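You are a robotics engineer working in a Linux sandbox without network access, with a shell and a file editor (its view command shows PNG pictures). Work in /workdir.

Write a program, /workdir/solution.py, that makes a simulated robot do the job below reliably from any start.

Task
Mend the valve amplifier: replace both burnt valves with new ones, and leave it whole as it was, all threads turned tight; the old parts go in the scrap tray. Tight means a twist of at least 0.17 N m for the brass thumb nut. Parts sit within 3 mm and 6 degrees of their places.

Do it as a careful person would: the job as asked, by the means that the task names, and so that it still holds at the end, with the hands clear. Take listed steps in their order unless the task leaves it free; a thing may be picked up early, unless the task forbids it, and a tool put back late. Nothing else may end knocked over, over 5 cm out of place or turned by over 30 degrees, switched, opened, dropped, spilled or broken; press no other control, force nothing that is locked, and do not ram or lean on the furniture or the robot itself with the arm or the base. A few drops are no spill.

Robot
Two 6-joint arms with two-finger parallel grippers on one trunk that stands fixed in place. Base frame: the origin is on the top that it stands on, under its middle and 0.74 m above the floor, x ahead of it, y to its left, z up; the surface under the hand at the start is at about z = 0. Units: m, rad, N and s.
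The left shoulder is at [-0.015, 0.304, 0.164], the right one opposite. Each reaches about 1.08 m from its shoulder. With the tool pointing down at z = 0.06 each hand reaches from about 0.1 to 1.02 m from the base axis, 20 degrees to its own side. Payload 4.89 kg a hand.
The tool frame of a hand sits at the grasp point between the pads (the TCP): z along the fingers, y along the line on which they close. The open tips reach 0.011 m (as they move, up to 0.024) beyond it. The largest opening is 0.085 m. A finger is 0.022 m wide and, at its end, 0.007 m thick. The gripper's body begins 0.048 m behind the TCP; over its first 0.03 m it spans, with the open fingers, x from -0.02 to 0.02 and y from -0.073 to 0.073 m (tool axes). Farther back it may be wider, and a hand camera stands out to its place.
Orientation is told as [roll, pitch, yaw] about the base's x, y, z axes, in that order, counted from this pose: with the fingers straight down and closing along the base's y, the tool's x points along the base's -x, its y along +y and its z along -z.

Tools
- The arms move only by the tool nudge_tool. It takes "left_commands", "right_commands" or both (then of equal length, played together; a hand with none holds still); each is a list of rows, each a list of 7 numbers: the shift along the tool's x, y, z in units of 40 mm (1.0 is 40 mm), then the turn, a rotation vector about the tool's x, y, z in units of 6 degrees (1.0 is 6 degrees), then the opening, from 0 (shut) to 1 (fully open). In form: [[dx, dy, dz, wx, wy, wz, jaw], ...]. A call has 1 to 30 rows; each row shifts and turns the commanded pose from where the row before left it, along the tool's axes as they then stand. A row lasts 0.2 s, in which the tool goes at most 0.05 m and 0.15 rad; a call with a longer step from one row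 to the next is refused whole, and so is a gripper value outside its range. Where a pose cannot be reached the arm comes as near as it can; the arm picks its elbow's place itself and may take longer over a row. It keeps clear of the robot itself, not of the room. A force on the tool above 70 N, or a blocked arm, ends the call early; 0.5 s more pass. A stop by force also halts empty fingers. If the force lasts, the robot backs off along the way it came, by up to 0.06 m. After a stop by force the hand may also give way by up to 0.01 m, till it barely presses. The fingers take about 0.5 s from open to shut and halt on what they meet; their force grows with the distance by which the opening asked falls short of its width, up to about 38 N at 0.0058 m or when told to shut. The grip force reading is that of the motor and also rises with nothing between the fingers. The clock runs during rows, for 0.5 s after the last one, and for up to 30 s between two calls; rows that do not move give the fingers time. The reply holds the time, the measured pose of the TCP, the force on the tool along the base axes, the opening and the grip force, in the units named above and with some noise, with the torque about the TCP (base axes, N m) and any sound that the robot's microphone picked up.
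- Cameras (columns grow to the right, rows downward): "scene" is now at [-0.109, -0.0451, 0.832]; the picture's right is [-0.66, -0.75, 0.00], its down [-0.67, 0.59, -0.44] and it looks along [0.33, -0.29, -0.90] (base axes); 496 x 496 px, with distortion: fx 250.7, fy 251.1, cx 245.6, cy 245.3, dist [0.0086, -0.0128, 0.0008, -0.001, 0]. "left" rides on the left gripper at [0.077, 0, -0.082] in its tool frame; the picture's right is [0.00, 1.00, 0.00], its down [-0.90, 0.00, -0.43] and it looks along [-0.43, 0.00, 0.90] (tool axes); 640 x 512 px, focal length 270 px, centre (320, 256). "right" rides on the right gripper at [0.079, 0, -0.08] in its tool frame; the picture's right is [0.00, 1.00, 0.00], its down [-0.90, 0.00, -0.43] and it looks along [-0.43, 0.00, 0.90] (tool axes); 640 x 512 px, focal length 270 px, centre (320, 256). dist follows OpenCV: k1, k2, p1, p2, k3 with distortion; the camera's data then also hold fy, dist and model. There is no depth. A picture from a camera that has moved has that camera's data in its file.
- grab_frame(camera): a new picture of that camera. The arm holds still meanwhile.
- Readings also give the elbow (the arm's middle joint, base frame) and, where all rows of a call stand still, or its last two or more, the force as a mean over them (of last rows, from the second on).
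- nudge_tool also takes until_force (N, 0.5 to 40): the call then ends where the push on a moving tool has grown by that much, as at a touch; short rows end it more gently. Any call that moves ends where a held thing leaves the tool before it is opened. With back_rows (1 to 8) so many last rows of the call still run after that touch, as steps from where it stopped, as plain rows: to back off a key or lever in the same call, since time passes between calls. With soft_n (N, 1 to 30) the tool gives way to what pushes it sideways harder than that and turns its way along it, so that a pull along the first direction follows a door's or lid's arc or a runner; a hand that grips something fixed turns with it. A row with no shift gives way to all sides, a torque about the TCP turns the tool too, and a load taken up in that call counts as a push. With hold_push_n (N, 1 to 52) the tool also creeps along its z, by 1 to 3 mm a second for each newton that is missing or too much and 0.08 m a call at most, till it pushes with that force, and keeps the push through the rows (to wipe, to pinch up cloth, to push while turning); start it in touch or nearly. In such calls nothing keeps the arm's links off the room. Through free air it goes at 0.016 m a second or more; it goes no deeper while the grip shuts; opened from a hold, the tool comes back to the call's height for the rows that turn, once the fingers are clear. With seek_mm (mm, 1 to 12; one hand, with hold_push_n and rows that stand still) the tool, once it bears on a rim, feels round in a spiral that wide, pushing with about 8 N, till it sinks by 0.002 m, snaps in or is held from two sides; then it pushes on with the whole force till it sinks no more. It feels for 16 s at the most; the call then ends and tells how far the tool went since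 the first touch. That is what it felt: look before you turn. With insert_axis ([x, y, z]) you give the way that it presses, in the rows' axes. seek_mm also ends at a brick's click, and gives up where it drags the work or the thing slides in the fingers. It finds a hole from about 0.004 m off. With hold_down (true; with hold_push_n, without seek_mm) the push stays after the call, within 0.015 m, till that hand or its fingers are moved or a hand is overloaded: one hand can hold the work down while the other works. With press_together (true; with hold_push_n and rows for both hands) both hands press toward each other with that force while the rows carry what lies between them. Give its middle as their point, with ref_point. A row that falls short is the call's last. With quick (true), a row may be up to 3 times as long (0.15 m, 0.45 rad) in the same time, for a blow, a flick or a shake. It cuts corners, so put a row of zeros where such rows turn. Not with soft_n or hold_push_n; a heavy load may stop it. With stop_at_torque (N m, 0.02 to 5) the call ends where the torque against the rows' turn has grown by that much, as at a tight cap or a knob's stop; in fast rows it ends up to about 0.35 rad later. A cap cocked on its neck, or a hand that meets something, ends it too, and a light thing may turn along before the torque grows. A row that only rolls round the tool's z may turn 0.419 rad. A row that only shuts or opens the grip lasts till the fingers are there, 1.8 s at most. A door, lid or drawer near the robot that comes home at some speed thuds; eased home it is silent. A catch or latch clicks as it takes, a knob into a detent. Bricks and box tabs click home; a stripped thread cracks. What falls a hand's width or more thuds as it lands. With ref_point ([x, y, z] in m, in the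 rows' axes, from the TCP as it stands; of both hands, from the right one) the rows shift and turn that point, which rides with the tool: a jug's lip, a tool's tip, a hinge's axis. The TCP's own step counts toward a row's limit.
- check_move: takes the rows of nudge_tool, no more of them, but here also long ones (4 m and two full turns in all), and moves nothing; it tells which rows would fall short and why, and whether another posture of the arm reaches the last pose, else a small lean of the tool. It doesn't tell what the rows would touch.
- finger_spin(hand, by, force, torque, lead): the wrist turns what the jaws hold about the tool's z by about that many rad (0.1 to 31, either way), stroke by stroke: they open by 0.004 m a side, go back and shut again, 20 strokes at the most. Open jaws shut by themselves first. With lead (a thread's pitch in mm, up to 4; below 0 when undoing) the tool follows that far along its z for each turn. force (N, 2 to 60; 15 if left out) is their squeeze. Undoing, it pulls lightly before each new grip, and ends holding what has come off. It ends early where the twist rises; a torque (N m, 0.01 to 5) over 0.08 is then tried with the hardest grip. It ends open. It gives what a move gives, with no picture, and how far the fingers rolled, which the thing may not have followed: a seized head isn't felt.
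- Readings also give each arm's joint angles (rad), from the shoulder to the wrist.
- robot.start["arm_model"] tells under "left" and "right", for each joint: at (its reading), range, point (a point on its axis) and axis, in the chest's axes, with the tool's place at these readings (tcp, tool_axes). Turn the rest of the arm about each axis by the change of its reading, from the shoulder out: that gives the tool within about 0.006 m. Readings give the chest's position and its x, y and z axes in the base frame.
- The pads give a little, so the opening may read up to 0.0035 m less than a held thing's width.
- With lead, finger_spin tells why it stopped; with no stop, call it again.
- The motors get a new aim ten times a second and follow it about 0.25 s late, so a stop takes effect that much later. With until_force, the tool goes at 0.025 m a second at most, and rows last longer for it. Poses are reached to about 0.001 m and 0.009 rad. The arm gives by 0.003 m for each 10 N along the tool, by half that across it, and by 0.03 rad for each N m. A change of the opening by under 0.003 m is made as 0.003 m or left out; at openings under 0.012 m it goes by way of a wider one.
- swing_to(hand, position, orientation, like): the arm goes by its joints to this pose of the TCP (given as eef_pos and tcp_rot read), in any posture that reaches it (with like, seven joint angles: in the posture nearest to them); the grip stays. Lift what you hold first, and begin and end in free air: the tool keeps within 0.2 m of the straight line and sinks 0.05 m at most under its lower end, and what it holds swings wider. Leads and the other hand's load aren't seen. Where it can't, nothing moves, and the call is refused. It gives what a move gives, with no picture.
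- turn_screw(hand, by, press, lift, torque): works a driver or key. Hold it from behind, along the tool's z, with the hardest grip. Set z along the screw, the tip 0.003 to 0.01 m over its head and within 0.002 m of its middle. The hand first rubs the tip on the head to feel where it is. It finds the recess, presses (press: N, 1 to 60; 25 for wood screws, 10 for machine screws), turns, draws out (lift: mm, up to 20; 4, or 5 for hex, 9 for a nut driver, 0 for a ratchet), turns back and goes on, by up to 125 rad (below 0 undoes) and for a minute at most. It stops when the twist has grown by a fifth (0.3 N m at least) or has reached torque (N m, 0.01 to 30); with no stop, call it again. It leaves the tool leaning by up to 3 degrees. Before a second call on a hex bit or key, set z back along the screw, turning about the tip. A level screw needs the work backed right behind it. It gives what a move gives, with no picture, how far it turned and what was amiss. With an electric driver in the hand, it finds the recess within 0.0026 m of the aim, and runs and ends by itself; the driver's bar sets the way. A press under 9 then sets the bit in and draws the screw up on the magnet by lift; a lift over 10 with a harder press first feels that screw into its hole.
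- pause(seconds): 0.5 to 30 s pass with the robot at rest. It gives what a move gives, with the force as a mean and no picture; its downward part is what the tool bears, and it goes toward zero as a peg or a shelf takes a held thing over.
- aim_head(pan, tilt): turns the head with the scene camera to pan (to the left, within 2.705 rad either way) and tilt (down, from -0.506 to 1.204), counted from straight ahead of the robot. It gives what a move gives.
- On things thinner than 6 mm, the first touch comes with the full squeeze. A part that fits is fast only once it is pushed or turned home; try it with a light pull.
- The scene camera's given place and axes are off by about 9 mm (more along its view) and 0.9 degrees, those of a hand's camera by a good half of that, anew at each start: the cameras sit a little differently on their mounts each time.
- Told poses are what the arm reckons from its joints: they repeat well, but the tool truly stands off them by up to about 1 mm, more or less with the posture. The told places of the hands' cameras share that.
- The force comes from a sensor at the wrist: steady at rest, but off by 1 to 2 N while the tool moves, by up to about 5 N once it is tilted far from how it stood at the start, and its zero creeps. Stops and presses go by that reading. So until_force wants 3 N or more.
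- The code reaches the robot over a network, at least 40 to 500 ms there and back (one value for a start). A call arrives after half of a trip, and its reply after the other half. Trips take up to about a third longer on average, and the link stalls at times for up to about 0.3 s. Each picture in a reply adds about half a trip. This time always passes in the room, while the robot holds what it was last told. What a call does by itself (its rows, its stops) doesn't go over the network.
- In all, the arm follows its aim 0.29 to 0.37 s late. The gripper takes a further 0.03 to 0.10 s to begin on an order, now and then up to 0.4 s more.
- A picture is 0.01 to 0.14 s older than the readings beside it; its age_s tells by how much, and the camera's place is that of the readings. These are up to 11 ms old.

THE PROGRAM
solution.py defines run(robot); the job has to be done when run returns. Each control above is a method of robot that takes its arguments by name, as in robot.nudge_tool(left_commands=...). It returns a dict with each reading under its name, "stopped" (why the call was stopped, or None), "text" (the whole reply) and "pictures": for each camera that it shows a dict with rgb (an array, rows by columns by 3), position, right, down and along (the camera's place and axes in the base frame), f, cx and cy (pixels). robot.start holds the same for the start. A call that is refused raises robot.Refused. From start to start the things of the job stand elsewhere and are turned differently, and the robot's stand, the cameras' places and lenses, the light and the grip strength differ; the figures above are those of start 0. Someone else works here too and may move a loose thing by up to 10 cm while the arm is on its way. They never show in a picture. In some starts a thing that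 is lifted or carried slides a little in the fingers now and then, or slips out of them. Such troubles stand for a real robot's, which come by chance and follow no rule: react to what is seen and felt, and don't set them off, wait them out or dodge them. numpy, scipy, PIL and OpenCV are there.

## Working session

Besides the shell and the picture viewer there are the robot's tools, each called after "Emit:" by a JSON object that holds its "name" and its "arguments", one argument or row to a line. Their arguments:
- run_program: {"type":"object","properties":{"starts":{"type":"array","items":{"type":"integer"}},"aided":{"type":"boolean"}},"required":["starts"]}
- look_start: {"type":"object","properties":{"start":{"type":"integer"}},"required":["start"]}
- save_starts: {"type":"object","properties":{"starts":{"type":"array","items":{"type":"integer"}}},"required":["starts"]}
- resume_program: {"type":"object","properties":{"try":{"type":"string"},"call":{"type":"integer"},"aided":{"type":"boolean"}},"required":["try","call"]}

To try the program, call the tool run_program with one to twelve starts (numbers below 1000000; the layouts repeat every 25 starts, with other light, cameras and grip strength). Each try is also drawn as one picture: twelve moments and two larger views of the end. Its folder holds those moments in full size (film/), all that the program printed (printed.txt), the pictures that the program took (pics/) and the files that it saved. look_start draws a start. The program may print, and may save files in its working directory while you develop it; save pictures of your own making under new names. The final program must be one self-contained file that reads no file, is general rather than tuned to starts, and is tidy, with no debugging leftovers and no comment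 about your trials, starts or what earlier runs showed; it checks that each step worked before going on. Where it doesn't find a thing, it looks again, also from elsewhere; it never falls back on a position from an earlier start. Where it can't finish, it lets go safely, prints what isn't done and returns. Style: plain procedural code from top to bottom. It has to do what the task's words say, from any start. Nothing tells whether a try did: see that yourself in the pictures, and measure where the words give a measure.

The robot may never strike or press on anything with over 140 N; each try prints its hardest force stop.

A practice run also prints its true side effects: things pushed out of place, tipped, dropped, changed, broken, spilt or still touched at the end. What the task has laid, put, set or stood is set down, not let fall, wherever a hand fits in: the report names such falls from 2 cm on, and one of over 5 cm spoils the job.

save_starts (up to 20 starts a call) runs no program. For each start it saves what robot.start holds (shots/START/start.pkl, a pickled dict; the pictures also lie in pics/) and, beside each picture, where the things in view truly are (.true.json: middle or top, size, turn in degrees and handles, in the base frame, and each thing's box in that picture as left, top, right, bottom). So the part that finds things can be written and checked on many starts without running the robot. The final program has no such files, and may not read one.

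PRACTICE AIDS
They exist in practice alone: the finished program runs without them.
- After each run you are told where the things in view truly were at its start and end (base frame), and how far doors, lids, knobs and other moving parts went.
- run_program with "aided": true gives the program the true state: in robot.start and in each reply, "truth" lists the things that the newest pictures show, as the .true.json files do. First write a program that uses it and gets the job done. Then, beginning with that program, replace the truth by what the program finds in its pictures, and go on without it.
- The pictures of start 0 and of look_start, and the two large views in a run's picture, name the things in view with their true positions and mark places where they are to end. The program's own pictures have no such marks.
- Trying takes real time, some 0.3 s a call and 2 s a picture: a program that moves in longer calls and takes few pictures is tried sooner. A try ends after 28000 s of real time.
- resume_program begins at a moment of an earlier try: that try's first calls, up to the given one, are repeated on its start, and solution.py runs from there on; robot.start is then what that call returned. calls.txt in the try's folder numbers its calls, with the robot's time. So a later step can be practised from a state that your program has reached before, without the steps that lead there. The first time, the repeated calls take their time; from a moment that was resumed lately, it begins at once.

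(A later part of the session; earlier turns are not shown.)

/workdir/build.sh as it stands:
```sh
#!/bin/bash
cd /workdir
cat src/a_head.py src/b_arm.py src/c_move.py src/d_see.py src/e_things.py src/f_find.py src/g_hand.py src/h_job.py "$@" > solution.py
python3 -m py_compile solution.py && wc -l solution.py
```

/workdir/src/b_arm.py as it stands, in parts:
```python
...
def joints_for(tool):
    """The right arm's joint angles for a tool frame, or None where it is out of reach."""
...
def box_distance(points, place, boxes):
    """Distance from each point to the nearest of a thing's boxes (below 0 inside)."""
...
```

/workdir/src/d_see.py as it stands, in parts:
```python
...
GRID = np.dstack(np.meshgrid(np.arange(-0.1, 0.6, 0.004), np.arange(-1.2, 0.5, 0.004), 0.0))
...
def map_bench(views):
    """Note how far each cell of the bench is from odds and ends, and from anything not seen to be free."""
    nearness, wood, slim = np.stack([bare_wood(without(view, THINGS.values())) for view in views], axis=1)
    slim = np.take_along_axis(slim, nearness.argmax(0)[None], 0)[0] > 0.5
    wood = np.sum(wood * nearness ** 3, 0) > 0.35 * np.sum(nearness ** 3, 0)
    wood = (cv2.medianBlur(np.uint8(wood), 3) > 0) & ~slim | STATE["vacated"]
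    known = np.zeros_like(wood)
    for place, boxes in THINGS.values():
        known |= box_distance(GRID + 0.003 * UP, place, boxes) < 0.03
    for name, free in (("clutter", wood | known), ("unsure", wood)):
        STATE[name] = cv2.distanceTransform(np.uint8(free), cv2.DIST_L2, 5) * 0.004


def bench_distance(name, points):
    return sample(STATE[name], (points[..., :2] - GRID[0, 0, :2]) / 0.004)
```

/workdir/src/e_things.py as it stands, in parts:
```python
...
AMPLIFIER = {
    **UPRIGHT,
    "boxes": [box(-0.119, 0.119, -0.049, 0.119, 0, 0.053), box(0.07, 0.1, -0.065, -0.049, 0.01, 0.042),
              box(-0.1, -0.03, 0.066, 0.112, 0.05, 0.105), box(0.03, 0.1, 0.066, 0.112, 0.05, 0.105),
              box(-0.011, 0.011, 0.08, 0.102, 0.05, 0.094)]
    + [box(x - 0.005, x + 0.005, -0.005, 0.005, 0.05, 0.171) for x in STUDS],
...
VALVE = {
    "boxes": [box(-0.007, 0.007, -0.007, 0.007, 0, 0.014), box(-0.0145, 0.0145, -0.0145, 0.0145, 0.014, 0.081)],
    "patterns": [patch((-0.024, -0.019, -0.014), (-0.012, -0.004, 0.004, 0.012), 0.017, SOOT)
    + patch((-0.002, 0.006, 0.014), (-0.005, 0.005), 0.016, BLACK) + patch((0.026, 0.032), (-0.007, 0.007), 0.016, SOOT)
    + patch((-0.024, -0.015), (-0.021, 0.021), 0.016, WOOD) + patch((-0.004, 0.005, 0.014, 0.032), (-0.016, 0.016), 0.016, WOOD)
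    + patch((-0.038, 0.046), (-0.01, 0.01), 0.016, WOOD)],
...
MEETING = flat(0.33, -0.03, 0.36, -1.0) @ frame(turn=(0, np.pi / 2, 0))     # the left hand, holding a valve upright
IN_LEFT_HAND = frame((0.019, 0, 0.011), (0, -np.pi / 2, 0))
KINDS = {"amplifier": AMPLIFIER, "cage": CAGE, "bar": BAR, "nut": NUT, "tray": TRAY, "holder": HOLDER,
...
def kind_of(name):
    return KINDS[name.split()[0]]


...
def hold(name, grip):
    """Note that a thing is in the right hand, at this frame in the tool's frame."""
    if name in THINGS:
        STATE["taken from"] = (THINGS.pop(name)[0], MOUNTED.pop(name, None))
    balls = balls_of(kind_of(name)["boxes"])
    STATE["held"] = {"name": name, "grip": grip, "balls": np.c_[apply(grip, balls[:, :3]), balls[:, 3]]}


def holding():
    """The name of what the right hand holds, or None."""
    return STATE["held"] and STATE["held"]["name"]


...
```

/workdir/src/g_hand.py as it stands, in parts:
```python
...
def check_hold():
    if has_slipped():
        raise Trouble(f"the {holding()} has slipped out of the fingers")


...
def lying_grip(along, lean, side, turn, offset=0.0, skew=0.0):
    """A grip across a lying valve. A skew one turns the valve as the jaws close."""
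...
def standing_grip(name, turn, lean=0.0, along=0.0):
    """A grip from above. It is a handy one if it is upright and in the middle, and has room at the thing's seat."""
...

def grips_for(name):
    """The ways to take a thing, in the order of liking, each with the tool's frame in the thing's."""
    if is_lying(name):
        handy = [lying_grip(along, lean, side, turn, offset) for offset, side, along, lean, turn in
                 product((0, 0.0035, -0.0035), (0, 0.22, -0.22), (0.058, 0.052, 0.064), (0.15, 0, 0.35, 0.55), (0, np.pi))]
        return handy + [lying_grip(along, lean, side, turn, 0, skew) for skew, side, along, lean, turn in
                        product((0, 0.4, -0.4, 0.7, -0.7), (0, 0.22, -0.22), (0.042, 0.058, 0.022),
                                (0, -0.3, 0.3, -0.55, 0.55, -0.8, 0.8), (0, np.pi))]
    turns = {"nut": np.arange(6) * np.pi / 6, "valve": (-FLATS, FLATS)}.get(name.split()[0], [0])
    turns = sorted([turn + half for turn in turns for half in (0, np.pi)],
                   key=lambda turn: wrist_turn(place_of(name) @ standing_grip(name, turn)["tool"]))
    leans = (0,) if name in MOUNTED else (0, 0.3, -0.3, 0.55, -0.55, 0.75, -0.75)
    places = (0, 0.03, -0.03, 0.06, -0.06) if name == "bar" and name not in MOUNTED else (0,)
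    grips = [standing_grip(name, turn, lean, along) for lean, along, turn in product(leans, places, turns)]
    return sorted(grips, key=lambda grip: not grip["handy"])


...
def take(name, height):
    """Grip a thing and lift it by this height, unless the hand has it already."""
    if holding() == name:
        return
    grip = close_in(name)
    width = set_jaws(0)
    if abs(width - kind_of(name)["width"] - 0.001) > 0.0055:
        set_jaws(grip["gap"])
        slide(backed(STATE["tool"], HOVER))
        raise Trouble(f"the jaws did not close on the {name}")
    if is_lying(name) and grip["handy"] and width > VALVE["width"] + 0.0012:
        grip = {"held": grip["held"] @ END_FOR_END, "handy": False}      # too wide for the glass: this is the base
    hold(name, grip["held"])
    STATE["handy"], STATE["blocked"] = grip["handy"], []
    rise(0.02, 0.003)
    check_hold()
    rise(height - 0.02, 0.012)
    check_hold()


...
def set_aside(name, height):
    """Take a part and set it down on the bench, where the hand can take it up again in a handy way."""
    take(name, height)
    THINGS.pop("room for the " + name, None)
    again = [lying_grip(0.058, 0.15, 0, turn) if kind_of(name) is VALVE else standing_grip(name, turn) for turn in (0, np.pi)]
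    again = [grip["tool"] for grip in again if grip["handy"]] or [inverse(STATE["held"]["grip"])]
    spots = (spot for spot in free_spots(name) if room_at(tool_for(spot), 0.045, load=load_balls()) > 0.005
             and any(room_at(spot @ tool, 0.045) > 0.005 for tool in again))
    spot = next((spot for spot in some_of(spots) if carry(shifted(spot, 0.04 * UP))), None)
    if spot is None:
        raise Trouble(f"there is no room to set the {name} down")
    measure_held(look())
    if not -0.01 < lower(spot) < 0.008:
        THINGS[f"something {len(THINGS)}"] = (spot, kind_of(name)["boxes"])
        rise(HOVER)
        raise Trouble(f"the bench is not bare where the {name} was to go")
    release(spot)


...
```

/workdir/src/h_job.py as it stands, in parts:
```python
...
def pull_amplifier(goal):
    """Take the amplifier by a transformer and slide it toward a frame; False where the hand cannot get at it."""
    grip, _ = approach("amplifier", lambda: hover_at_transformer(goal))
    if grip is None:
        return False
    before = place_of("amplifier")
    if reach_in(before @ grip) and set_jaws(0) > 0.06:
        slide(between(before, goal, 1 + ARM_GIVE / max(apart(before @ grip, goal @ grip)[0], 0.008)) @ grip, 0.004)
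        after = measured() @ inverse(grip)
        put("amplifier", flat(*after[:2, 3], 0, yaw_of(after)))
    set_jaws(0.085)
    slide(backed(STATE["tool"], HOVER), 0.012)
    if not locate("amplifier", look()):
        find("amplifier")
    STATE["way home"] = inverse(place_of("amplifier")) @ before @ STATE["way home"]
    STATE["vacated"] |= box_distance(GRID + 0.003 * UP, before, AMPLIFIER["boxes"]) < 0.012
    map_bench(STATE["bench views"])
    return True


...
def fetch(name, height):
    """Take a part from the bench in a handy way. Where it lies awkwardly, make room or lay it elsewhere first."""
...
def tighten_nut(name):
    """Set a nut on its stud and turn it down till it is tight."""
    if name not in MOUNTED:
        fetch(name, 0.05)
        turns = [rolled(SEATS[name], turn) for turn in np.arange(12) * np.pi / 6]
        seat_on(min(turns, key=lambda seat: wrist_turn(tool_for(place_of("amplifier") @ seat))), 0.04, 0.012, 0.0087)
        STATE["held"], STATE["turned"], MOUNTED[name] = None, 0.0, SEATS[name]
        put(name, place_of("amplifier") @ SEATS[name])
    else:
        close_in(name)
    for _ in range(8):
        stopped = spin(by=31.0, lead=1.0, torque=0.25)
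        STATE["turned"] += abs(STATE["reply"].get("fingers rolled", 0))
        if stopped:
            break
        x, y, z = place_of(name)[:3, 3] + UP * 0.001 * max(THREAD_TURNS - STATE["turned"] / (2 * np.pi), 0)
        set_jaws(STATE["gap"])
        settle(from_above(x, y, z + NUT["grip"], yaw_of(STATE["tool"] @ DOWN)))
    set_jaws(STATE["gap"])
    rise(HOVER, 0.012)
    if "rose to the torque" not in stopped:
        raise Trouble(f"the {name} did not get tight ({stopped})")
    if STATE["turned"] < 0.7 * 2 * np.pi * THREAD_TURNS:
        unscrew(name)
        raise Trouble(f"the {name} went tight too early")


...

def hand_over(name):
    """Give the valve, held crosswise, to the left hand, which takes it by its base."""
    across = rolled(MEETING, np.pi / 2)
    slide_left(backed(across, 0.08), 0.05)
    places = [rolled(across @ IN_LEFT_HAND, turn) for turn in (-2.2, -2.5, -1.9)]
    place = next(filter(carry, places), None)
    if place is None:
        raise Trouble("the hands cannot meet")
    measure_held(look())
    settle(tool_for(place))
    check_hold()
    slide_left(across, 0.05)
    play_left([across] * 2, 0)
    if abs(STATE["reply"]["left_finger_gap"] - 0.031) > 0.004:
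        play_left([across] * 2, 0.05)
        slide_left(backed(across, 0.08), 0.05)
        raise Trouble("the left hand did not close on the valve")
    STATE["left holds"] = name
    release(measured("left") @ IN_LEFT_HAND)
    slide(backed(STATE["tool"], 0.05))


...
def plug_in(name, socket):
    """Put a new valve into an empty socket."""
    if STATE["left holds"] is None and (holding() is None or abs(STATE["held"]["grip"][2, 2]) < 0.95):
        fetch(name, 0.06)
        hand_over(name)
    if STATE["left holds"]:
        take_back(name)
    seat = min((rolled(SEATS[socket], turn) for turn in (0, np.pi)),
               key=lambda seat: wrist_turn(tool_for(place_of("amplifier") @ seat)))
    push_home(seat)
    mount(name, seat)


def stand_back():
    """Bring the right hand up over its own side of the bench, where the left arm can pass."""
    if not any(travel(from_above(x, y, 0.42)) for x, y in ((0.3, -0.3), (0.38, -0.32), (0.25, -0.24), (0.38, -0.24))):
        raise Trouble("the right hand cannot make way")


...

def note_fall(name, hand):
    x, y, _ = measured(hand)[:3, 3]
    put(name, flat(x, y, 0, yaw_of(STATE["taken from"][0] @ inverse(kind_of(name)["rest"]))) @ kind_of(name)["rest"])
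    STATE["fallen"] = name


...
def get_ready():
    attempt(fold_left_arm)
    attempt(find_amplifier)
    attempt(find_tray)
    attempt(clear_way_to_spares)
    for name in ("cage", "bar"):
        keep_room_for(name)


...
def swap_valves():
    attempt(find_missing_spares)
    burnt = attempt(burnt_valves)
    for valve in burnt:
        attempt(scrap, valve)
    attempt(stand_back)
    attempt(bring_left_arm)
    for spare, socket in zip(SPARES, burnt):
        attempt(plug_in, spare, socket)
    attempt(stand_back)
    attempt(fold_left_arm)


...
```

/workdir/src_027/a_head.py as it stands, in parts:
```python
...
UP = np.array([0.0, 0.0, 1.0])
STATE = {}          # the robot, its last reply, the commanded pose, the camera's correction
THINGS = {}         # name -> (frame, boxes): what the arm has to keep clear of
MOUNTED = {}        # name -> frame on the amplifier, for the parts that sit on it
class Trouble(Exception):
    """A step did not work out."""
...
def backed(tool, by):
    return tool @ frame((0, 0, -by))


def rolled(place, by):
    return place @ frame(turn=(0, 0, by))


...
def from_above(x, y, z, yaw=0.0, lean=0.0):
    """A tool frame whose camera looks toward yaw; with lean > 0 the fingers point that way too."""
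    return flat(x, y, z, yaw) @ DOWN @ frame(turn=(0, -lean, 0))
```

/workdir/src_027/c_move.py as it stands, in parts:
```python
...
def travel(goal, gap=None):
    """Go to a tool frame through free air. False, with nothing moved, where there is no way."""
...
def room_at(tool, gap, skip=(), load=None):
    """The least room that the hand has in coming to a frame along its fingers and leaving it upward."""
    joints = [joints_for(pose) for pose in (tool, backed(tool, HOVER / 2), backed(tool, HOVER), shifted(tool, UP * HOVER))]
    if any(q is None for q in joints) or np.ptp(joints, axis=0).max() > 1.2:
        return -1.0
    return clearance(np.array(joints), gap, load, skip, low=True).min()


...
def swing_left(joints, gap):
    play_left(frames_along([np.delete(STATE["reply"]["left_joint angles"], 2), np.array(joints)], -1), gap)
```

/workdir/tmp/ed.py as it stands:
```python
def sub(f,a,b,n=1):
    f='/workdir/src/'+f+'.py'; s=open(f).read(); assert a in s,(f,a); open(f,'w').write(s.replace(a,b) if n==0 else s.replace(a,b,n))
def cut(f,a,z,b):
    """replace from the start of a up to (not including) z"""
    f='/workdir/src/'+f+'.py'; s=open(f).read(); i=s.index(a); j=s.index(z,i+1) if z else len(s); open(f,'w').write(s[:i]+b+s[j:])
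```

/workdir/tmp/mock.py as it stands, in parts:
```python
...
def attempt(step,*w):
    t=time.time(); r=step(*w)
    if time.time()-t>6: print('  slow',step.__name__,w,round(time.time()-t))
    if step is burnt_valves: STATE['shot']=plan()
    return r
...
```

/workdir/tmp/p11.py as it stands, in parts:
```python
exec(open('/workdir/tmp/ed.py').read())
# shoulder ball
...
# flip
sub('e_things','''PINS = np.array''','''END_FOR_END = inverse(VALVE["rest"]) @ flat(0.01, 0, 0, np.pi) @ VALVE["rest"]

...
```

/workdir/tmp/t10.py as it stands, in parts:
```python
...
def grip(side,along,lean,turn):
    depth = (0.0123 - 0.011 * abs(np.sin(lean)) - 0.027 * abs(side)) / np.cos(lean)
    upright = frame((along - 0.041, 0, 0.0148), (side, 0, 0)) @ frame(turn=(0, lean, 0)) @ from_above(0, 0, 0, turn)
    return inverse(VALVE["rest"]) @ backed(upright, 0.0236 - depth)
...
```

View /workdir/tmp/a.png

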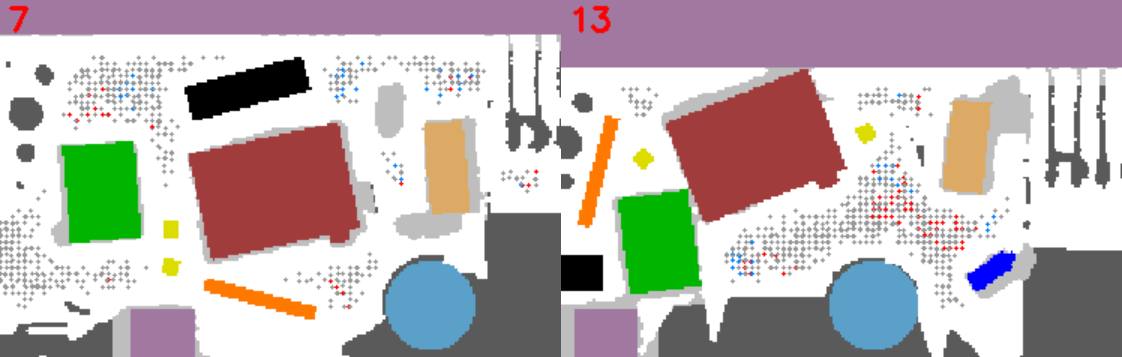

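```bash
cd /workdir && cat > tmp/p12.py <<'E'
exec(open('/workdir/tmp/ed.py').read())
sub('g_hand','''def grips_for(name):''','''def handy_valve_grips(offsets=(0,), places=(0.058,)):
    return [lying_grip(along, lean, side, turn, offset) for offset, side, along, lean, turn in
            product(offsets, (0, 0.22, -0.22), places, (0.15, 0, 0.35, 0.55), (0, np.pi))]


def grips_for(name):''')
sub('g_hand','''        handy = [lying_grip(along, lean, side, turn, offset) for offset, side, along, lean, turn in
                 product((0, 0.0035, -0.0035), (0, 0.22, -0.22), (0.058, 0.052, 0.064), (0.15, 0, 0.35, 0.55), (0, np.pi))]
''','''        handy = handy_valve_grips((0, 0.0035, -0.0035), (0.058, 0.052, 0.064))
''')
sub('g_hand','''    again = [lying_grip(0.058, 0.15, 0, turn) if kind_of(name) is VALVE else standing_grip(name, turn) for turn in (0, np.pi)]
''','''    again = handy_valve_grips() if kind_of(name) is VALVE else [standing_grip(name, turn) for turn in (0, np.pi)]
''')
sub('g_hand','''any(room_at(spot @ tool, 0.045) > 0.005 for tool in again))''','''any(room_at(spot @ tool, 0.045) > 0.007 for tool in again))''')
sub('g_hand','''    hold(name, grip["held"])
    STATE["handy"]''','''    if name not in MOUNTED:
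        note_vacated(*THINGS[name])
    hold(name, grip["held"])
    STATE["handy"]''')
sub('d_see','''    wood = (cv2.medianBlur(np.uint8(wood), 3) > 0) & ~slim | STATE["vacated"]
    known = np.zeros_like(wood)
    for place, boxes in THINGS.values():
        known |= box_distance(GRID + 0.003 * UP, place, boxes) < 0.03
    for name, free in (("clutter", wood | known), ("unsure", wood)):
        STATE[name] = cv2.distanceTransform(np.uint8(free), cv2.DIST_L2, 5) * 0.004
''','''    wood = (cv2.medianBlur(np.uint8(wood), 3) > 0) & ~slim | STATE["vacated"]
    known = np.zeros_like(wood)
    for place, boxes in THINGS.values():
        known |= box_distance(GRID + 0.003 * UP, place, boxes) < 0.03
    STATE["clutter"], STATE["unsure"] = distances(wood | known), distances(wood)


def distances(free):
    return cv2.distanceTransform(np.uint8(free), cv2.DIST_L2, 5) * 0.004


def note_vacated(place, boxes):
    """The bench is free where a thing has been taken away."""
    STATE["vacated"] |= box_distance(GRID + 0.01 * UP, place, boxes) < 0.012
    for name in ("clutter", "unsure"):
        STATE[name] = distances((STATE[name] > 0) | STATE["vacated"])
''')
sub('h_job','''    STATE["vacated"] |= box_distance(GRID + 0.003 * UP, before, AMPLIFIER["boxes"]) < 0.012
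    map_bench(STATE["bench views"])
''','''    note_vacated(before, AMPLIFIER["boxes"])
''')
sub('h_job','''        fetch(name, 0.06)
        hand_over(name)
''','''        if holding() is None:
            fold_left_arm()
        fetch(name, 0.06)
        bring_left_arm()
        hand_over(name)
''')
cut('h_job','def stand_back','def note_fall','')
sub('h_job','''def hand_over(name):''','''def place_left_arm(joints, gap):
    """Swing the left arm to a posture, with the right hand up over its own side of the bench, out of the way."""
    if np.abs(np.delete(STATE["reply"]["left_joint angles"], 2) - joints).max() < 0.03:
        return
    if "amplifier" in THINGS and not any(travel(from_above(x, y, 0.36)) for x, y in STANDS):
        raise Trouble("the right hand cannot make way")
    swing_left(joints, gap)


def fold_left_arm():
    """Stand the left arm upright over its own foot, where it is out of the way."""
    place_left_arm([0.6, 0.0, 0.45, 0.45, np.pi / 2, STATE["reply"]["left_joint angles"][6]], 0.085)


def bring_left_arm():
    mirror = np.diag([1, -1, 1, 1])
    place_left_arm(joints_for(mirror @ backed(rolled(MEETING, np.pi / 2), 0.08) @ mirror), 0.05)
    check_hold()


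def hand_over(name):''')
sub('e_things','''IN_LEFT_HAND =''','''STANDS = ((0.3, -0.3), (0.38, -0.32), (0.25, -0.24), (0.38, -0.24))         # the right hand, while the left arm swings
IN_LEFT_HAND =''')
sub('h_job','''    attempt(stand_back)
    attempt(bring_left_arm)
''','')
sub('h_job','''    attempt(stand_back)
    attempt(fold_left_arm)
''','''    attempt(fold_left_arm)
''')
E
python3 tmp/p12.py; grep -n "stand_back" src/*.py; (OMP_NUM_THREADS=1 timeout 570 python3 tmp/mock.py 7 0 1 2 4 5 6 10 12 > tmp/m1.txt 2>&1 &) ; OMP_NUM_THREADS=1 timeout 560 python3 tmp/mock.py 13 20 17 14 18 22 23 16 > tmp/m2.txt 2>&1; sleep 15; cat tmp/m1.txt tmp/m2.txt | grep -v -e mended -e 'take .True, True' | paste -sd' ' | sed 's/cpu /cpu\n/g'
```

```text
7   grip spare 1 AWKWARD 0.071 room 0.0035   end home [0. 0.] 424 sim s 38 looks 17 cpu
0   can take [False, False]   dragged [0.045 0.07 ] 0 [True, True]   grip spare 0 AWKWARD 0.04 room 0.0054   end home [0. 0.] 479 sim s 42 looks 43 cpu
1   grip spare 0 AWKWARD 0.071 room 0.0038   slow plug_in ('spare 0', 'valve 0') 10   end home [0. 0.] 451 sim s 38 looks 34 cpu
2   grip spare 0 AWKWARD 0.071 room 0.0044   slow plug_in ('spare 0', 'valve 0') 10   end home [0. 0.] 444 sim s 38 looks 31 cpu
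4   end home [0. 0.] 424 sim s 36 looks 10 cpu
5   slow set_aside ('cage', 0.13) 13   slow set_aside ('bar', 0.05) 8   end home [0. 0.] 442 sim s 36 looks 29 cpu
6   grip spare 1 AWKWARD 0.055 room 0.0033   end home [0. 0.] 432 sim s 38 looks 22 cpu
10   grip spare 0 AWKWARD 0.071 room 0.0038   slow plug_in ('spare 0', 'valve 0') 7   end home [0. 0.] 435 sim s 38 looks 28 cpu
12   grip spare 1 AWKWARD 0.043 room 0.0147   end home [0. 0.] 410 sim s 38 looks 11 cpu
13   can take [False, False]   dragged [0.03 0.12] 0 [True, True]   grip spare 0 AWKWARD 0.043 room 0.0031   slow plug_in ('spare 0', 'valve 0') 9   grip spare 1 AWKWARD 0.043 room 0.0132   end home [0. 0.] 507 sim s 44 looks 60 cpu
20   can take [False, False]   dragged [0.035 0.015] 0 [True, True]   grip spare 1 AWKWARD 0.043 room 0.0125   end home [0. 0.] 479 sim s 42 looks 47 cpu
17   grip spare 0 AWKWARD 0.055 room 0.0037   slow plug_in ('spare 0', 'valve 0') 9   grip spare 1 AWKWARD 0.043 room 0.0154   end home [0. 0.] 455 sim s 40 looks 32 cpu
14   end home [0. 0.] 443 sim s 36 looks 11 cpu
18   end home [0. 0.] 401 sim s 36 looks 14 cpu
22   end home [0. 0.] 419 sim s 36 looks 10 cpu
23   end home [0. 0.] 449 sim s 36 looks 11 cpu
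16   dragged [ 0.01 -0.01] 0 [True, True]   slow set_aside ('bar', 0.05) 7   grip spare 1 AWKWARD 0.043 room 0.0044   end home [0.014 0.   ] 459 sim s 40 looks 42 cpu
```

```bash
cd /workdir && ls && wc -l src/*.py && ./build.sh src/dev.py && wc -l solution.py && ls runs | tail -20
```

```text
__pycache__
build.sh
ex1.py
ex2.py
ex3.py
ex4.py
ex5.py
ex6.py
ex7.py
ex8.py
lib0.py
pics
runs
shots
solution.py
src
src_018
src_027
start0
sv
tmp
   97 src/a_head.py
  212 src/b_arm.py
  144 src/c_move.py
  293 src/d_see.py
   69 src/dev.py
  205 src/e_things.py
  238 src/f_find.py
  249 src/g_hand.py
  507 src/h_job.py
 2014 total
2014 solution.py
2014 solution.py
018_start9
019_start9
020_start9
021_start14
022_start14
023_start9
024_start1
024_start6
024_start8
024_start9
025_start1
026_start9
027_start25
027_start26
027_start32
027_start34
027_start36
027_start38
027_start42
027_start45
```

```bash
cd /workdir && cat src/h_job.py
```

```text
# ---------------------------------------------------------------- the steps of the job

def room_in_dragging(place, grip):
    """The room that the arm has in holding the amplifier when that stands at this frame."""
    before = place_of("amplifier")
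    put("amplifier", place)
    room = room_at(place @ grip, 0.08, ("amplifier",))
    put("amplifier", before)
    return room


def transformer_grips(goal):
    """The grips by which the amplifier can be slid to a frame; first those that pull it and need least torque."""
    place = place_of("amplifier")
    step = inverse(place) @ goal
    along, across, _ = apply(step, (0, 0.035, 0)) - (0, 0.035, 0)
    sides = sorted((0.065, -0.065), key=lambda x: abs(0.012 * yaw_of(step) - x * across + 0.054 * along) - 0.7 * x * along)
    shares = (0, 0.5, 1 + 0.004 / max(apart(place, goal)[0], 0.02))
    for x, lean, turn in product(sides, (0, 0.2, -0.2, 0.4, -0.4, -0.6), (-np.pi / 2, np.pi / 2)):
        grip = from_above(x, 0.089, 0.098, turn, lean)
        if all(room_in_dragging(between(place, goal, share), grip) > 0.002 for share in shares):
            yield grip


def hover_at_transformer(goal):
    """Bring the open hand over a transformer; returns the grip, or None where it cannot get there."""
    return next((grip for grip in transformer_grips(goal) if travel(backed(place_of("amplifier") @ grip, HOVER), 0.08)), None)


def pull_amplifier(goal):
    """Take the amplifier by a transformer and slide it toward a frame; False where the hand cannot get at it."""
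    grip, _ = approach("amplifier", lambda: hover_at_transformer(goal))
    if grip is None:
        return False
    before = place_of("amplifier")
    if reach_in(before @ grip) and set_jaws(0) > 0.06:
        slide(between(before, goal, 1 + ARM_GIVE / max(apart(before @ grip, goal @ grip)[0], 0.008)) @ grip, 0.004)
        after = measured() @ inverse(grip)
        put("amplifier", flat(*after[:2, 3], 0, yaw_of(after)))
    set_jaws(0.085)
    slide(backed(STATE["tool"], HOVER), 0.012)
    if not locate("amplifier", look()):
        find("amplifier")
    STATE["way home"] = inverse(place_of("amplifier")) @ before @ STATE["way home"]
    note_vacated(before, AMPLIFIER["boxes"])
    return True


def drag_amplifier(goals):
    """Slide the amplifier to the first of these frames that the hand can take it to. Returns whether it was moved."""
    goal = next((goal for goal in some_of(goals) if next(transformer_grips(goal), None) is not None), None)
    pulls = 0
    while goal is not None and pulls < 3 and np.any(np.greater(apart(place_of("amplifier"), goal), (0.005, 0.05))):
        if not pull_amplifier(goal):
            break
        pulls += 1
    return pulls > 0


def amplifier_places(around, xs, ys, turns):
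    """The frames, so far from a given one, to which the amplifier can slide over free bench, and the room around them."""
    place = place_of("amplifier")
    rim = rectangle(-0.12, 0.12, -0.055, 0.12, 0.02, LIGHTER, 0.012)[:, :3]
    goals = np.array([flat(x, y) @ rolled(around, turn) for x, y, turn in product(xs, ys, turns)])
    own, start = ("amplifier", *MOUNTED), apply(place, rim)
    ends = rim @ goals[:, :3, :3].transpose(0, 2, 1) + goals[:, None, :3, 3]
    room = np.minimum(room_distance(ends, own), room_distance((start + ends) / 2, own))
    free = np.all(room >= np.minimum(room_distance(start, own), 0.006) - 0.001, axis=1)
    return goals[free], np.minimum(room[free].min(1), 0.014)


def effort(place, goals):
    """How far it is from a frame to each of these, turning included."""
    return np.array([np.dot(apart(place, goal), (1, 0.15)) for goal in goals])


def swept_by(tool, gap):
    """The low balls (x, y, z, radius) of arm and hand at a frame, and of the shoulder on its way there."""
    joints = np.array([joints_for(pose) for pose in (tool, backed(tool, HOVER))])
    turning = [[heading, *joints[1, 1:]] for heading in np.arange(joints[:, 0].min(), 0.8, 0.08)]
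    tools, arm, radii, link = arm_balls(np.vstack([joints, *turning]))
    hand = hand_balls(gap)
    balls = [np.c_[arm[i, link >= 1], radii[link >= 1]] for i in (0, 1)] + [np.c_[apply(tools[0], hand[:, :3]), hand[:, 3]]]
    balls = np.vstack(balls + [np.c_[centres[link == 1], radii[link == 1]] for centres in arm[2:]])
    return balls[balls[:, 2] - balls[:, 3] < 0.19]


def nut_room(place):
    """The room that the fingers have for turning the nuts, with the amplifier at this frame."""
    return min(np.linalg.norm((place @ SEATS[nut])[:2, 3] - FOOT) for nut in NUTS) - SPIN_RADIUS


def make_room(names):
    """Slide the amplifier by the least that lets the arm, whose shoulder swings out low, get at its nuts and these things.

    Returns whether it was moved.
    """
    place, boxes = place_of("amplifier"), model_of("amplifier")["boxes"]
    for name in ("amplifier", *MOUNTED):
        del THINGS[name]
    needs = [[swept_by(place_of(name) @ grip["tool"], grip["gap"]) for grip in islice(some_of(usable_grips(name)), 0, 12, 2)]
             if name in THINGS else [swept_by(from_above(0.26, min(place[1, 3] - 0.27, -0.55), 0.25), 0.085)] for name in names]
    put("amplifier", place)
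    goals, leeway = amplifier_places(place, np.arange(-0.04, 0.1, 0.005), np.arange(-0.08, 0.14, 0.005), (-0.24, -0.12, 0, 0.12, 0.24))
    room = np.minimum(np.array([nut_room(goal) for goal in goals]) + 0.005, 0.015)
    for ways in filter(None, needs):
        ways = [balls[box_distance(balls[:, :3], place, boxes) - balls[:, 3] < 0.12] for balls in ways]
        spans = [box_distance((balls[:, :3] - goals[:, None, :3, 3]) @ goals[:, :3, :3], np.eye(4), boxes) - balls[:, 3] for balls in ways]
        room = np.minimum(room, np.max([span.min(1, initial=1) for span in spans], axis=0))
    return drag_amplifier(goals[np.argsort(0.15 * effort(place, goals) - 0.4 * leeway - room)])


def can_take(name):
    if name not in THINGS:
        return False
    start, place = joints_for(STATE["tool"]), place_of(name)
    return any(room_at(place @ grip["tool"], grip["gap"], (name,)) > 0.001
               and find_path(start, joints_for(backed(place @ grip["tool"], HOVER)), grip["gap"])
               for grip in islice(some_of(usable_grips(name)), 0, 8, 3))


def fetch(name, height):
    """Take a part from the bench in a handy way. Where it lies awkwardly, make room or lay it elsewhere first."""
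    if holding() != name and name not in MOUNTED and not can_take(name):
        make_room([name])
    for _ in range(3):
        take(name, height)
        if STATE["handy"]:
            return
        set_aside(name, height)
    raise Trouble(f"the {name} cannot be taken in a handy way")


def find_tray():
    for side in (1, -1):
        survey(side)
        if "tray" in THINGS:
            return
    raise Trouble("the scrap tray is not to be found")


def clear_way_to_spares():
    """Look for the new valves, and make room for the arm to get at them."""
    find_spares(survey(-1))
    for _ in range(2):
        if (nut_room(place_of("amplifier")) < -0.002 or not all(map(can_take, SPARES))) and make_room(SPARES):
            find_spares(survey(-1))


def find_missing_spares():
    """With the cage off, the arm gets to where it could not look before."""
    for side in (-1, 1):
        if not all(name in THINGS for name in SPARES):
            find_spares(survey(side))
    if not all(name in THINGS for name in SPARES):
        raise Trouble("a new valve is not to be found")


def keep_room_for(name):
    """Keep a place on the bench free for a big part."""
    for spot in free_spots(name)[:1]:
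        THINGS["room for the " + name] = (spot, [kind_of(name)["boxes"][0] * [1, 1, 0] + [[0, 0, 0], [0, 0, 0.012]]])


def spin(**how):
    STATE["reply"] = STATE["robot"].finger_spin(hand="right", **how)
    STATE["tool"], STATE["gap"] = measured(), NUT["width"] + 0.016
    return STATE["reply"]["stopped"] or ""


def unscrew(name):
    """Turn a nut off its stud and lift it."""
    close_in(name)
    for _ in range(6):
        stopped = spin(by=-31.0, lead=-1.0)
        if stopped:
            break
    if "come off" not in stopped:
        set_jaws(STATE["gap"])
        rise(HOVER)
        raise Trouble(f"the {name} did not come off ({stopped})")
    STATE["gap"] = 0
    hold(name, inverse(from_above(0, 0, NUT["grip"])))
    STATE["handy"] = True
    rise(0.03, 0.006)
    check_hold()


def undo_nut(name):
    if name in MOUNTED:
        unscrew(name)
    set_aside(name, 0.04)


def tighten_nut(name):
    """Set a nut on its stud and turn it down till it is tight."""
    if name not in MOUNTED:
        fetch(name, 0.05)
        turns = [rolled(SEATS[name], turn) for turn in np.arange(12) * np.pi / 6]
        seat_on(min(turns, key=lambda seat: wrist_turn(tool_for(place_of("amplifier") @ seat))), 0.04, 0.012, 0.0087)
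        STATE["held"], STATE["turned"], MOUNTED[name] = None, 0.0, SEATS[name]
        put(name, place_of("amplifier") @ SEATS[name])
    else:
        close_in(name)
    for _ in range(8):
        stopped = spin(by=31.0, lead=1.0, torque=0.25)
        STATE["turned"] += abs(STATE["reply"].get("fingers rolled", 0))
        if stopped:
            break
        x, y, z = place_of(name)[:3, 3] + UP * 0.001 * max(THREAD_TURNS - STATE["turned"] / (2 * np.pi), 0)
        set_jaws(STATE["gap"])
        settle(from_above(x, y, z + NUT["grip"], yaw_of(STATE["tool"] @ DOWN)))
    set_jaws(STATE["gap"])
    rise(HOVER, 0.012)
    if "rose to the torque" not in stopped:
        raise Trouble(f"the {name} did not get tight ({stopped})")
    if STATE["turned"] < 0.7 * 2 * np.pi * THREAD_TURNS:
        unscrew(name)
        raise Trouble(f"the {name} went tight too early")


def refit(name, clear, first):
    """Put the bar or the cage back over the studs."""
    fetch(name, clear if name in MOUNTED else 0.05)
    seat_on(SEATS[name], clear, first, 0.003)
    mount(name, SEATS[name])


def burnt_valves():
    """The two valves in the amplifier that have white tops."""
    names = [f"valve {i}" for i in range(len(SOCKETS))]
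    for view in views_of(apply(place_of("amplifier"), (0, 0, 0.14)), 0.12):
        tops = [apply(place_of(name), circle(0, 0, 0.079, 0.006, LIGHTER, 16)[:, :3]) for name in names]
        if locate("amplifier", view) and in_sight(view, np.array(tops), []).all():
            light = [np.percentile(sample(view["rgb"], project(view, top))[:, 2], 25) for top in tops]
            order = np.argsort(light)
            if light[order[1]] > 1.6 * light[order[0]]:
                return [names[i] for i in sorted(order[1:])]
    raise Trouble("the burnt valves cannot be told from the good one")


def scrap_places():
    """Frames in the tray for a valve, lying or nearly so, best first: to one side, and away from the other one."""
    crosswise = abs(STATE["held"]["grip"][2, 2]) < 0.95
    places = []
    for x, y, yaw in product(np.linspace(-0.024, 0.024, 5), np.linspace(-0.04, 0.04, 7), np.arange(24) * np.pi / 12):
        spot = flat(x, y, 0.004, yaw)
        spare = np.min([0.051, 0.071] - np.abs(apply(spot, corners(box(-0.041, 0.041, -0.012, 0.012, 0, 0)))[:, :2]))
        axis = apply(spot, np.linspace((-0.03, 0, 0), (0.03, 0, 0), 5))
        away = np.linalg.norm(axis[:, None] - STATE["scrap"], axis=2).min()
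        for tilt in (0,) if crosswise else (0.35, 0.55, 0.75):
            pose = spot @ frame((-0.027, 0, 0), (0, -tilt, 0)) @ frame((0.027, 0, 0)) @ VALVE["rest"]
            if spare > 0.002:
                places.append((min(spare, 0.006) + min(away, 0.04) - 0.015 * tilt, pose, axis))
    return [item[1:] for item in sorted(places, key=lambda item: -item[0])]


def bring_to_tray():
    """Carry the held valve over a free place in the tray; returns that place in the tray's frame, and its axis."""
    places = ((pose, axis) for pose, axis in scrap_places() if room_at(tool_for(place_of("tray") @ pose), 0.045) > 0.003)
    for pose, axis in islice(places, 12):
        if carry(shifted(place_of("tray") @ pose, 0.05 * UP)):
            return pose, axis
    raise Trouble("the hand cannot get at the tray")


def scrap(name):
    """Pull a burnt valve and lay it in the tray."""
    if name in MOUNTED or holding() or not is_in_tray(name):
        take(name, 0.125 if name in MOUNTED else 0.06)
        if abs(STATE["held"]["grip"][2, 2]) > 0.95:
            hold(name, inverse(from_above(0, 0, VALVE["grip"])))
        (pose, STATE["scrap"]), _ = approach("tray", bring_to_tray)
        place = place_of("tray") @ pose
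        slide(tool_for(shifted(place, 0.045 * UP)))
        if lower(place, 0.004) > 0.035:
            rise(HOVER)
            raise Trouble("the valve does not go down into the tray")
        release(place)
        if not locate("tray", look()):
            find("tray")
        if not is_in_tray(name):
            STATE["fallen"] = name
            raise Trouble("the tray was not under the valve any more")
    del THINGS[name]


def place_left_arm(joints, gap):
    """Swing the left arm to a posture, with the right hand up over its own side of the bench, out of the way."""
    if np.abs(np.delete(STATE["reply"]["left_joint angles"], 2) - joints).max() < 0.03:
        return
    if "amplifier" in THINGS and not any(travel(from_above(x, y, 0.36)) for x, y in STANDS):
        raise Trouble("the right hand cannot make way")
    swing_left(joints, gap)


def fold_left_arm():
    """Stand the left arm upright over its own foot, where it is out of the way."""
    place_left_arm([0.6, 0.0, 0.45, 0.45, np.pi / 2, STATE["reply"]["left_joint angles"][6]], 0.085)


def bring_left_arm():
    mirror = np.diag([1, -1, 1, 1])
    place_left_arm(joints_for(mirror @ backed(rolled(MEETING, np.pi / 2), 0.08) @ mirror), 0.05)
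    check_hold()


def hand_over(name):
    """Give the valve, held crosswise, to the left hand, which takes it by its base."""
    across = rolled(MEETING, np.pi / 2)
    slide_left(backed(across, 0.08), 0.05)
    places = [rolled(across @ IN_LEFT_HAND, turn) for turn in (-2.2, -2.5, -1.9)]
    place = next(filter(carry, places), None)
    if place is None:
        raise Trouble("the hands cannot meet")
    measure_held(look())
    settle(tool_for(place))
    check_hold()
    slide_left(across, 0.05)
    play_left([across] * 2, 0)
    if abs(STATE["reply"]["left_finger_gap"] - 0.031) > 0.004:
        play_left([across] * 2, 0.05)
        slide_left(backed(across, 0.08), 0.05)
        raise Trouble("the left hand did not close on the valve")
    STATE["left holds"] = name
    release(measured("left") @ IN_LEFT_HAND)
    slide(backed(STATE["tool"], 0.05))


def see_pins(name):
    """Have the left hand show the valve's pins; returns the valve's frame in that hand's."""
    slide_left(rolled(MEETING, 2.9), 0)
    put(name, measured("left") @ IN_LEFT_HAND)
    for back in (0.018, 0.035):
        if travel(rolled(place_of(name), np.pi) @ frame((-0.077, 0, -back))):
            place = measure_pins(place_of(name), look())
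            if place is not None:
                return inverse(measured("left")) @ rolled(place, np.pi)
    raise Trouble("the valve's pins are not to be seen")


def take_back(name):
    """Have the left hand turn the valve upright, and take it by its top, knowing how its pins stand."""
    in_left = see_pins(name)
    slide_left(MEETING, 0)
    put(name, measured("left") @ in_left)
    grip = from_above(0, 0, VALVE["grip"], -np.copysign(FLATS, wrapped(yaw_of(place_of(name)) - yaw_of(MEETING @ IN_LEFT_HAND))))
    if not travel(backed(place_of(name) @ grip, 0.045), 0.045):
        raise Trouble("the hands cannot meet")
    measure(name, look(), place_of(name), freedom=(0.003, 0.003, 0.002, 0, 0, 0))
    if not reach_in(place_of(name) @ grip) or abs(set_jaws(0) - VALVE["width"]) > 0.004:
        set_jaws(0.045)
        rise(HOVER)
        raise Trouble("the jaws did not close on the valve's top")
    hold(name, inverse(grip))
    STATE["left holds"] = None
    play_left([MEETING] * 2, 0.05)
    slide_left(backed(MEETING, 0.08), 0.05)
    check_hold()


def push_home(seat):
    """Push the held valve into a socket, trying it a little turned and shifted, till it snaps in."""
    for turn, x in ((0, 0), (0, 0), (0.12, 0), (-0.12, 0), (0, 0.0015), (0, -0.0015), (0.26, 0), (-0.26, 0)):
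        line_up(shifted(seat, (0, 0.033, 0)), 0.09)
        place = place_of("amplifier") @ seat @ flat(x, 0, 0, turn)
        slide(tool_for(shifted(place, UP * 0.09)))
        settle(tool_for(shifted(place, UP * 0.022)))
        check_hold()
        rise(-0.03, 0.0011, until_force=26)
        check_hold()
        if "snap" in (STATE["reply"].get("heard") or ""):
            return
        rise(0.075, 0.008)
    raise Trouble("the valve does not snap into its socket")


def plug_in(name, socket):
    """Put a new valve into an empty socket."""
    if STATE["left holds"] is None and (holding() is None or abs(STATE["held"]["grip"][2, 2]) < 0.95):
        if holding() is None:
            fold_left_arm()
        fetch(name, 0.06)
        bring_left_arm()
        hand_over(name)
    if STATE["left holds"]:
        take_back(name)
    seat = min((rolled(SEATS[socket], turn) for turn in (0, np.pi)),
               key=lambda seat: wrist_turn(tool_for(place_of("amplifier") @ seat)))
    push_home(seat)
    mount(name, seat)


def note_fall(name, hand):
    x, y, _ = measured(hand)[:3, 3]
    put(name, flat(x, y, 0, yaw_of(STATE["taken from"][0] @ inverse(kind_of(name)["rest"]))) @ kind_of(name)["rest"])
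    STATE["fallen"] = name


def recover():
    """After a mishap: get the hand into free air, and find what has slipped out of a hand."""
    STATE["tool"] = measured()
    if holding() and has_slipped():
        note_fall(holding(), "right")
        STATE["held"] = None
    if STATE["left holds"] and STATE["reply"]["left_finger_gap"] < 0.02:
        note_fall(STATE["left holds"], "left")
        STATE["left holds"] = None
    if STATE["tool"][2, 3] < 0.25:
        rise(0.05, 0.012)
    if STATE["fallen"]:
        find_fallen(STATE["fallen"])
        STATE["fallen"] = None


def attempt(step, *what):
    """Do a step, and after a mishap go on with it from where things are."""
    for count in range(4):
        try:
            if count:
                recover()
            return step(*what)
        except (Trouble, STATE["robot"].Refused) as trouble:
            print(f"{step.__name__}: {trouble}")
    raise Trouble(f"{step.__name__} failed again and again")


def let_go():
    """Set down what the hands hold, on a free place or else on whatever is under it."""
    try:
        if STATE["left holds"]:
            take_back(STATE["left holds"])
        if holding() and kind_of(holding()) is VALVE:
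            scrap(holding())
        elif holding():
            set_aside(holding(), 0.05)
    except (Trouble, STATE["robot"].Refused):
        if holding():
            rise(0.03 - STATE["tool"][2, 3], 0.004, until_force=5)
            release(measured() @ STATE["held"]["grip"])


def get_ready():
    attempt(fold_left_arm)
    attempt(find_amplifier)
    attempt(find_tray)
    attempt(clear_way_to_spares)
    for name in ("cage", "bar"):
        keep_room_for(name)


def open_amplifier():
    for nut in NUTS:
        attempt(undo_nut, nut)
    attempt(set_aside, "cage", 0.13)
    attempt(set_aside, "bar", 0.05)


def swap_valves():
    attempt(find_missing_spares)
    burnt = attempt(burnt_valves)
    for valve in burnt:
        attempt(scrap, valve)
    for spare, socket in zip(SPARES, burnt):
        attempt(plug_in, spare, socket)
    attempt(fold_left_arm)


def close_amplifier():
    attempt(refit, "bar", 0.06, 0.029)
    attempt(refit, "cage", 0.13, 0.0165)
    for nut in NUTS:
        attempt(tighten_nut, nut)


def slide_amplifier_back():
    steps = np.arange(-0.035, 0.036, 0.005)
    for _ in range(2):
        home = place_of("amplifier") @ STATE["way home"]
        if np.any(np.greater(apart(place_of("amplifier"), home), (0.035, 0.35))):
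            goals, leeway = amplifier_places(home, steps, steps, (-0.1, 0, 0.1))
            attempt(drag_amplifier, goals[np.argsort(effort(home, goals) - leeway)][::4])
    if np.any(np.greater(apart(np.eye(4), STATE["way home"]), (0.045, 0.5))):
        raise Trouble("the amplifier does not go back to its place")


def draw_hand_back():
    rise(0.05)
    any(map(travel, sorted([from_above(0.3, y, 0.4) for y in (-0.3, -0.2, -0.1)], key=lambda tool: -room_at(tool, 0.085))))


def run(robot):
    STATE.update({"robot": robot, "reply": robot.start, "gap": 0.085, "fix": np.eye(4),
                  "held": None, "left holds": None, "fallen": None, "turned": 0.0, "way home": np.eye(4),
                  "clutter": np.ones(GRID.shape[:2], np.float32), "vacated": False, "blocked": [], "scrap": np.zeros((1, 3))})
    STATE.update({"tool": measured(), "first view": view_of(robot.start["pictures"]["right"], True)})
    THINGS.update(trunk=TRUNK, neck=NECK)
    put_leaflet(0.435)
    to_do = [get_ready, open_amplifier, swap_valves, close_amplifier, slide_amplifier_back, draw_hand_back]
    try:
        while to_do:
            to_do[0]()
            to_do.pop(0)
        print("The amplifier is mended.")
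    except Trouble as trouble:
        print(f"Stopped: {trouble}. Not done:", ", ".join(part.__name__.replace("_", " ") for part in to_do))
        let_go()
```

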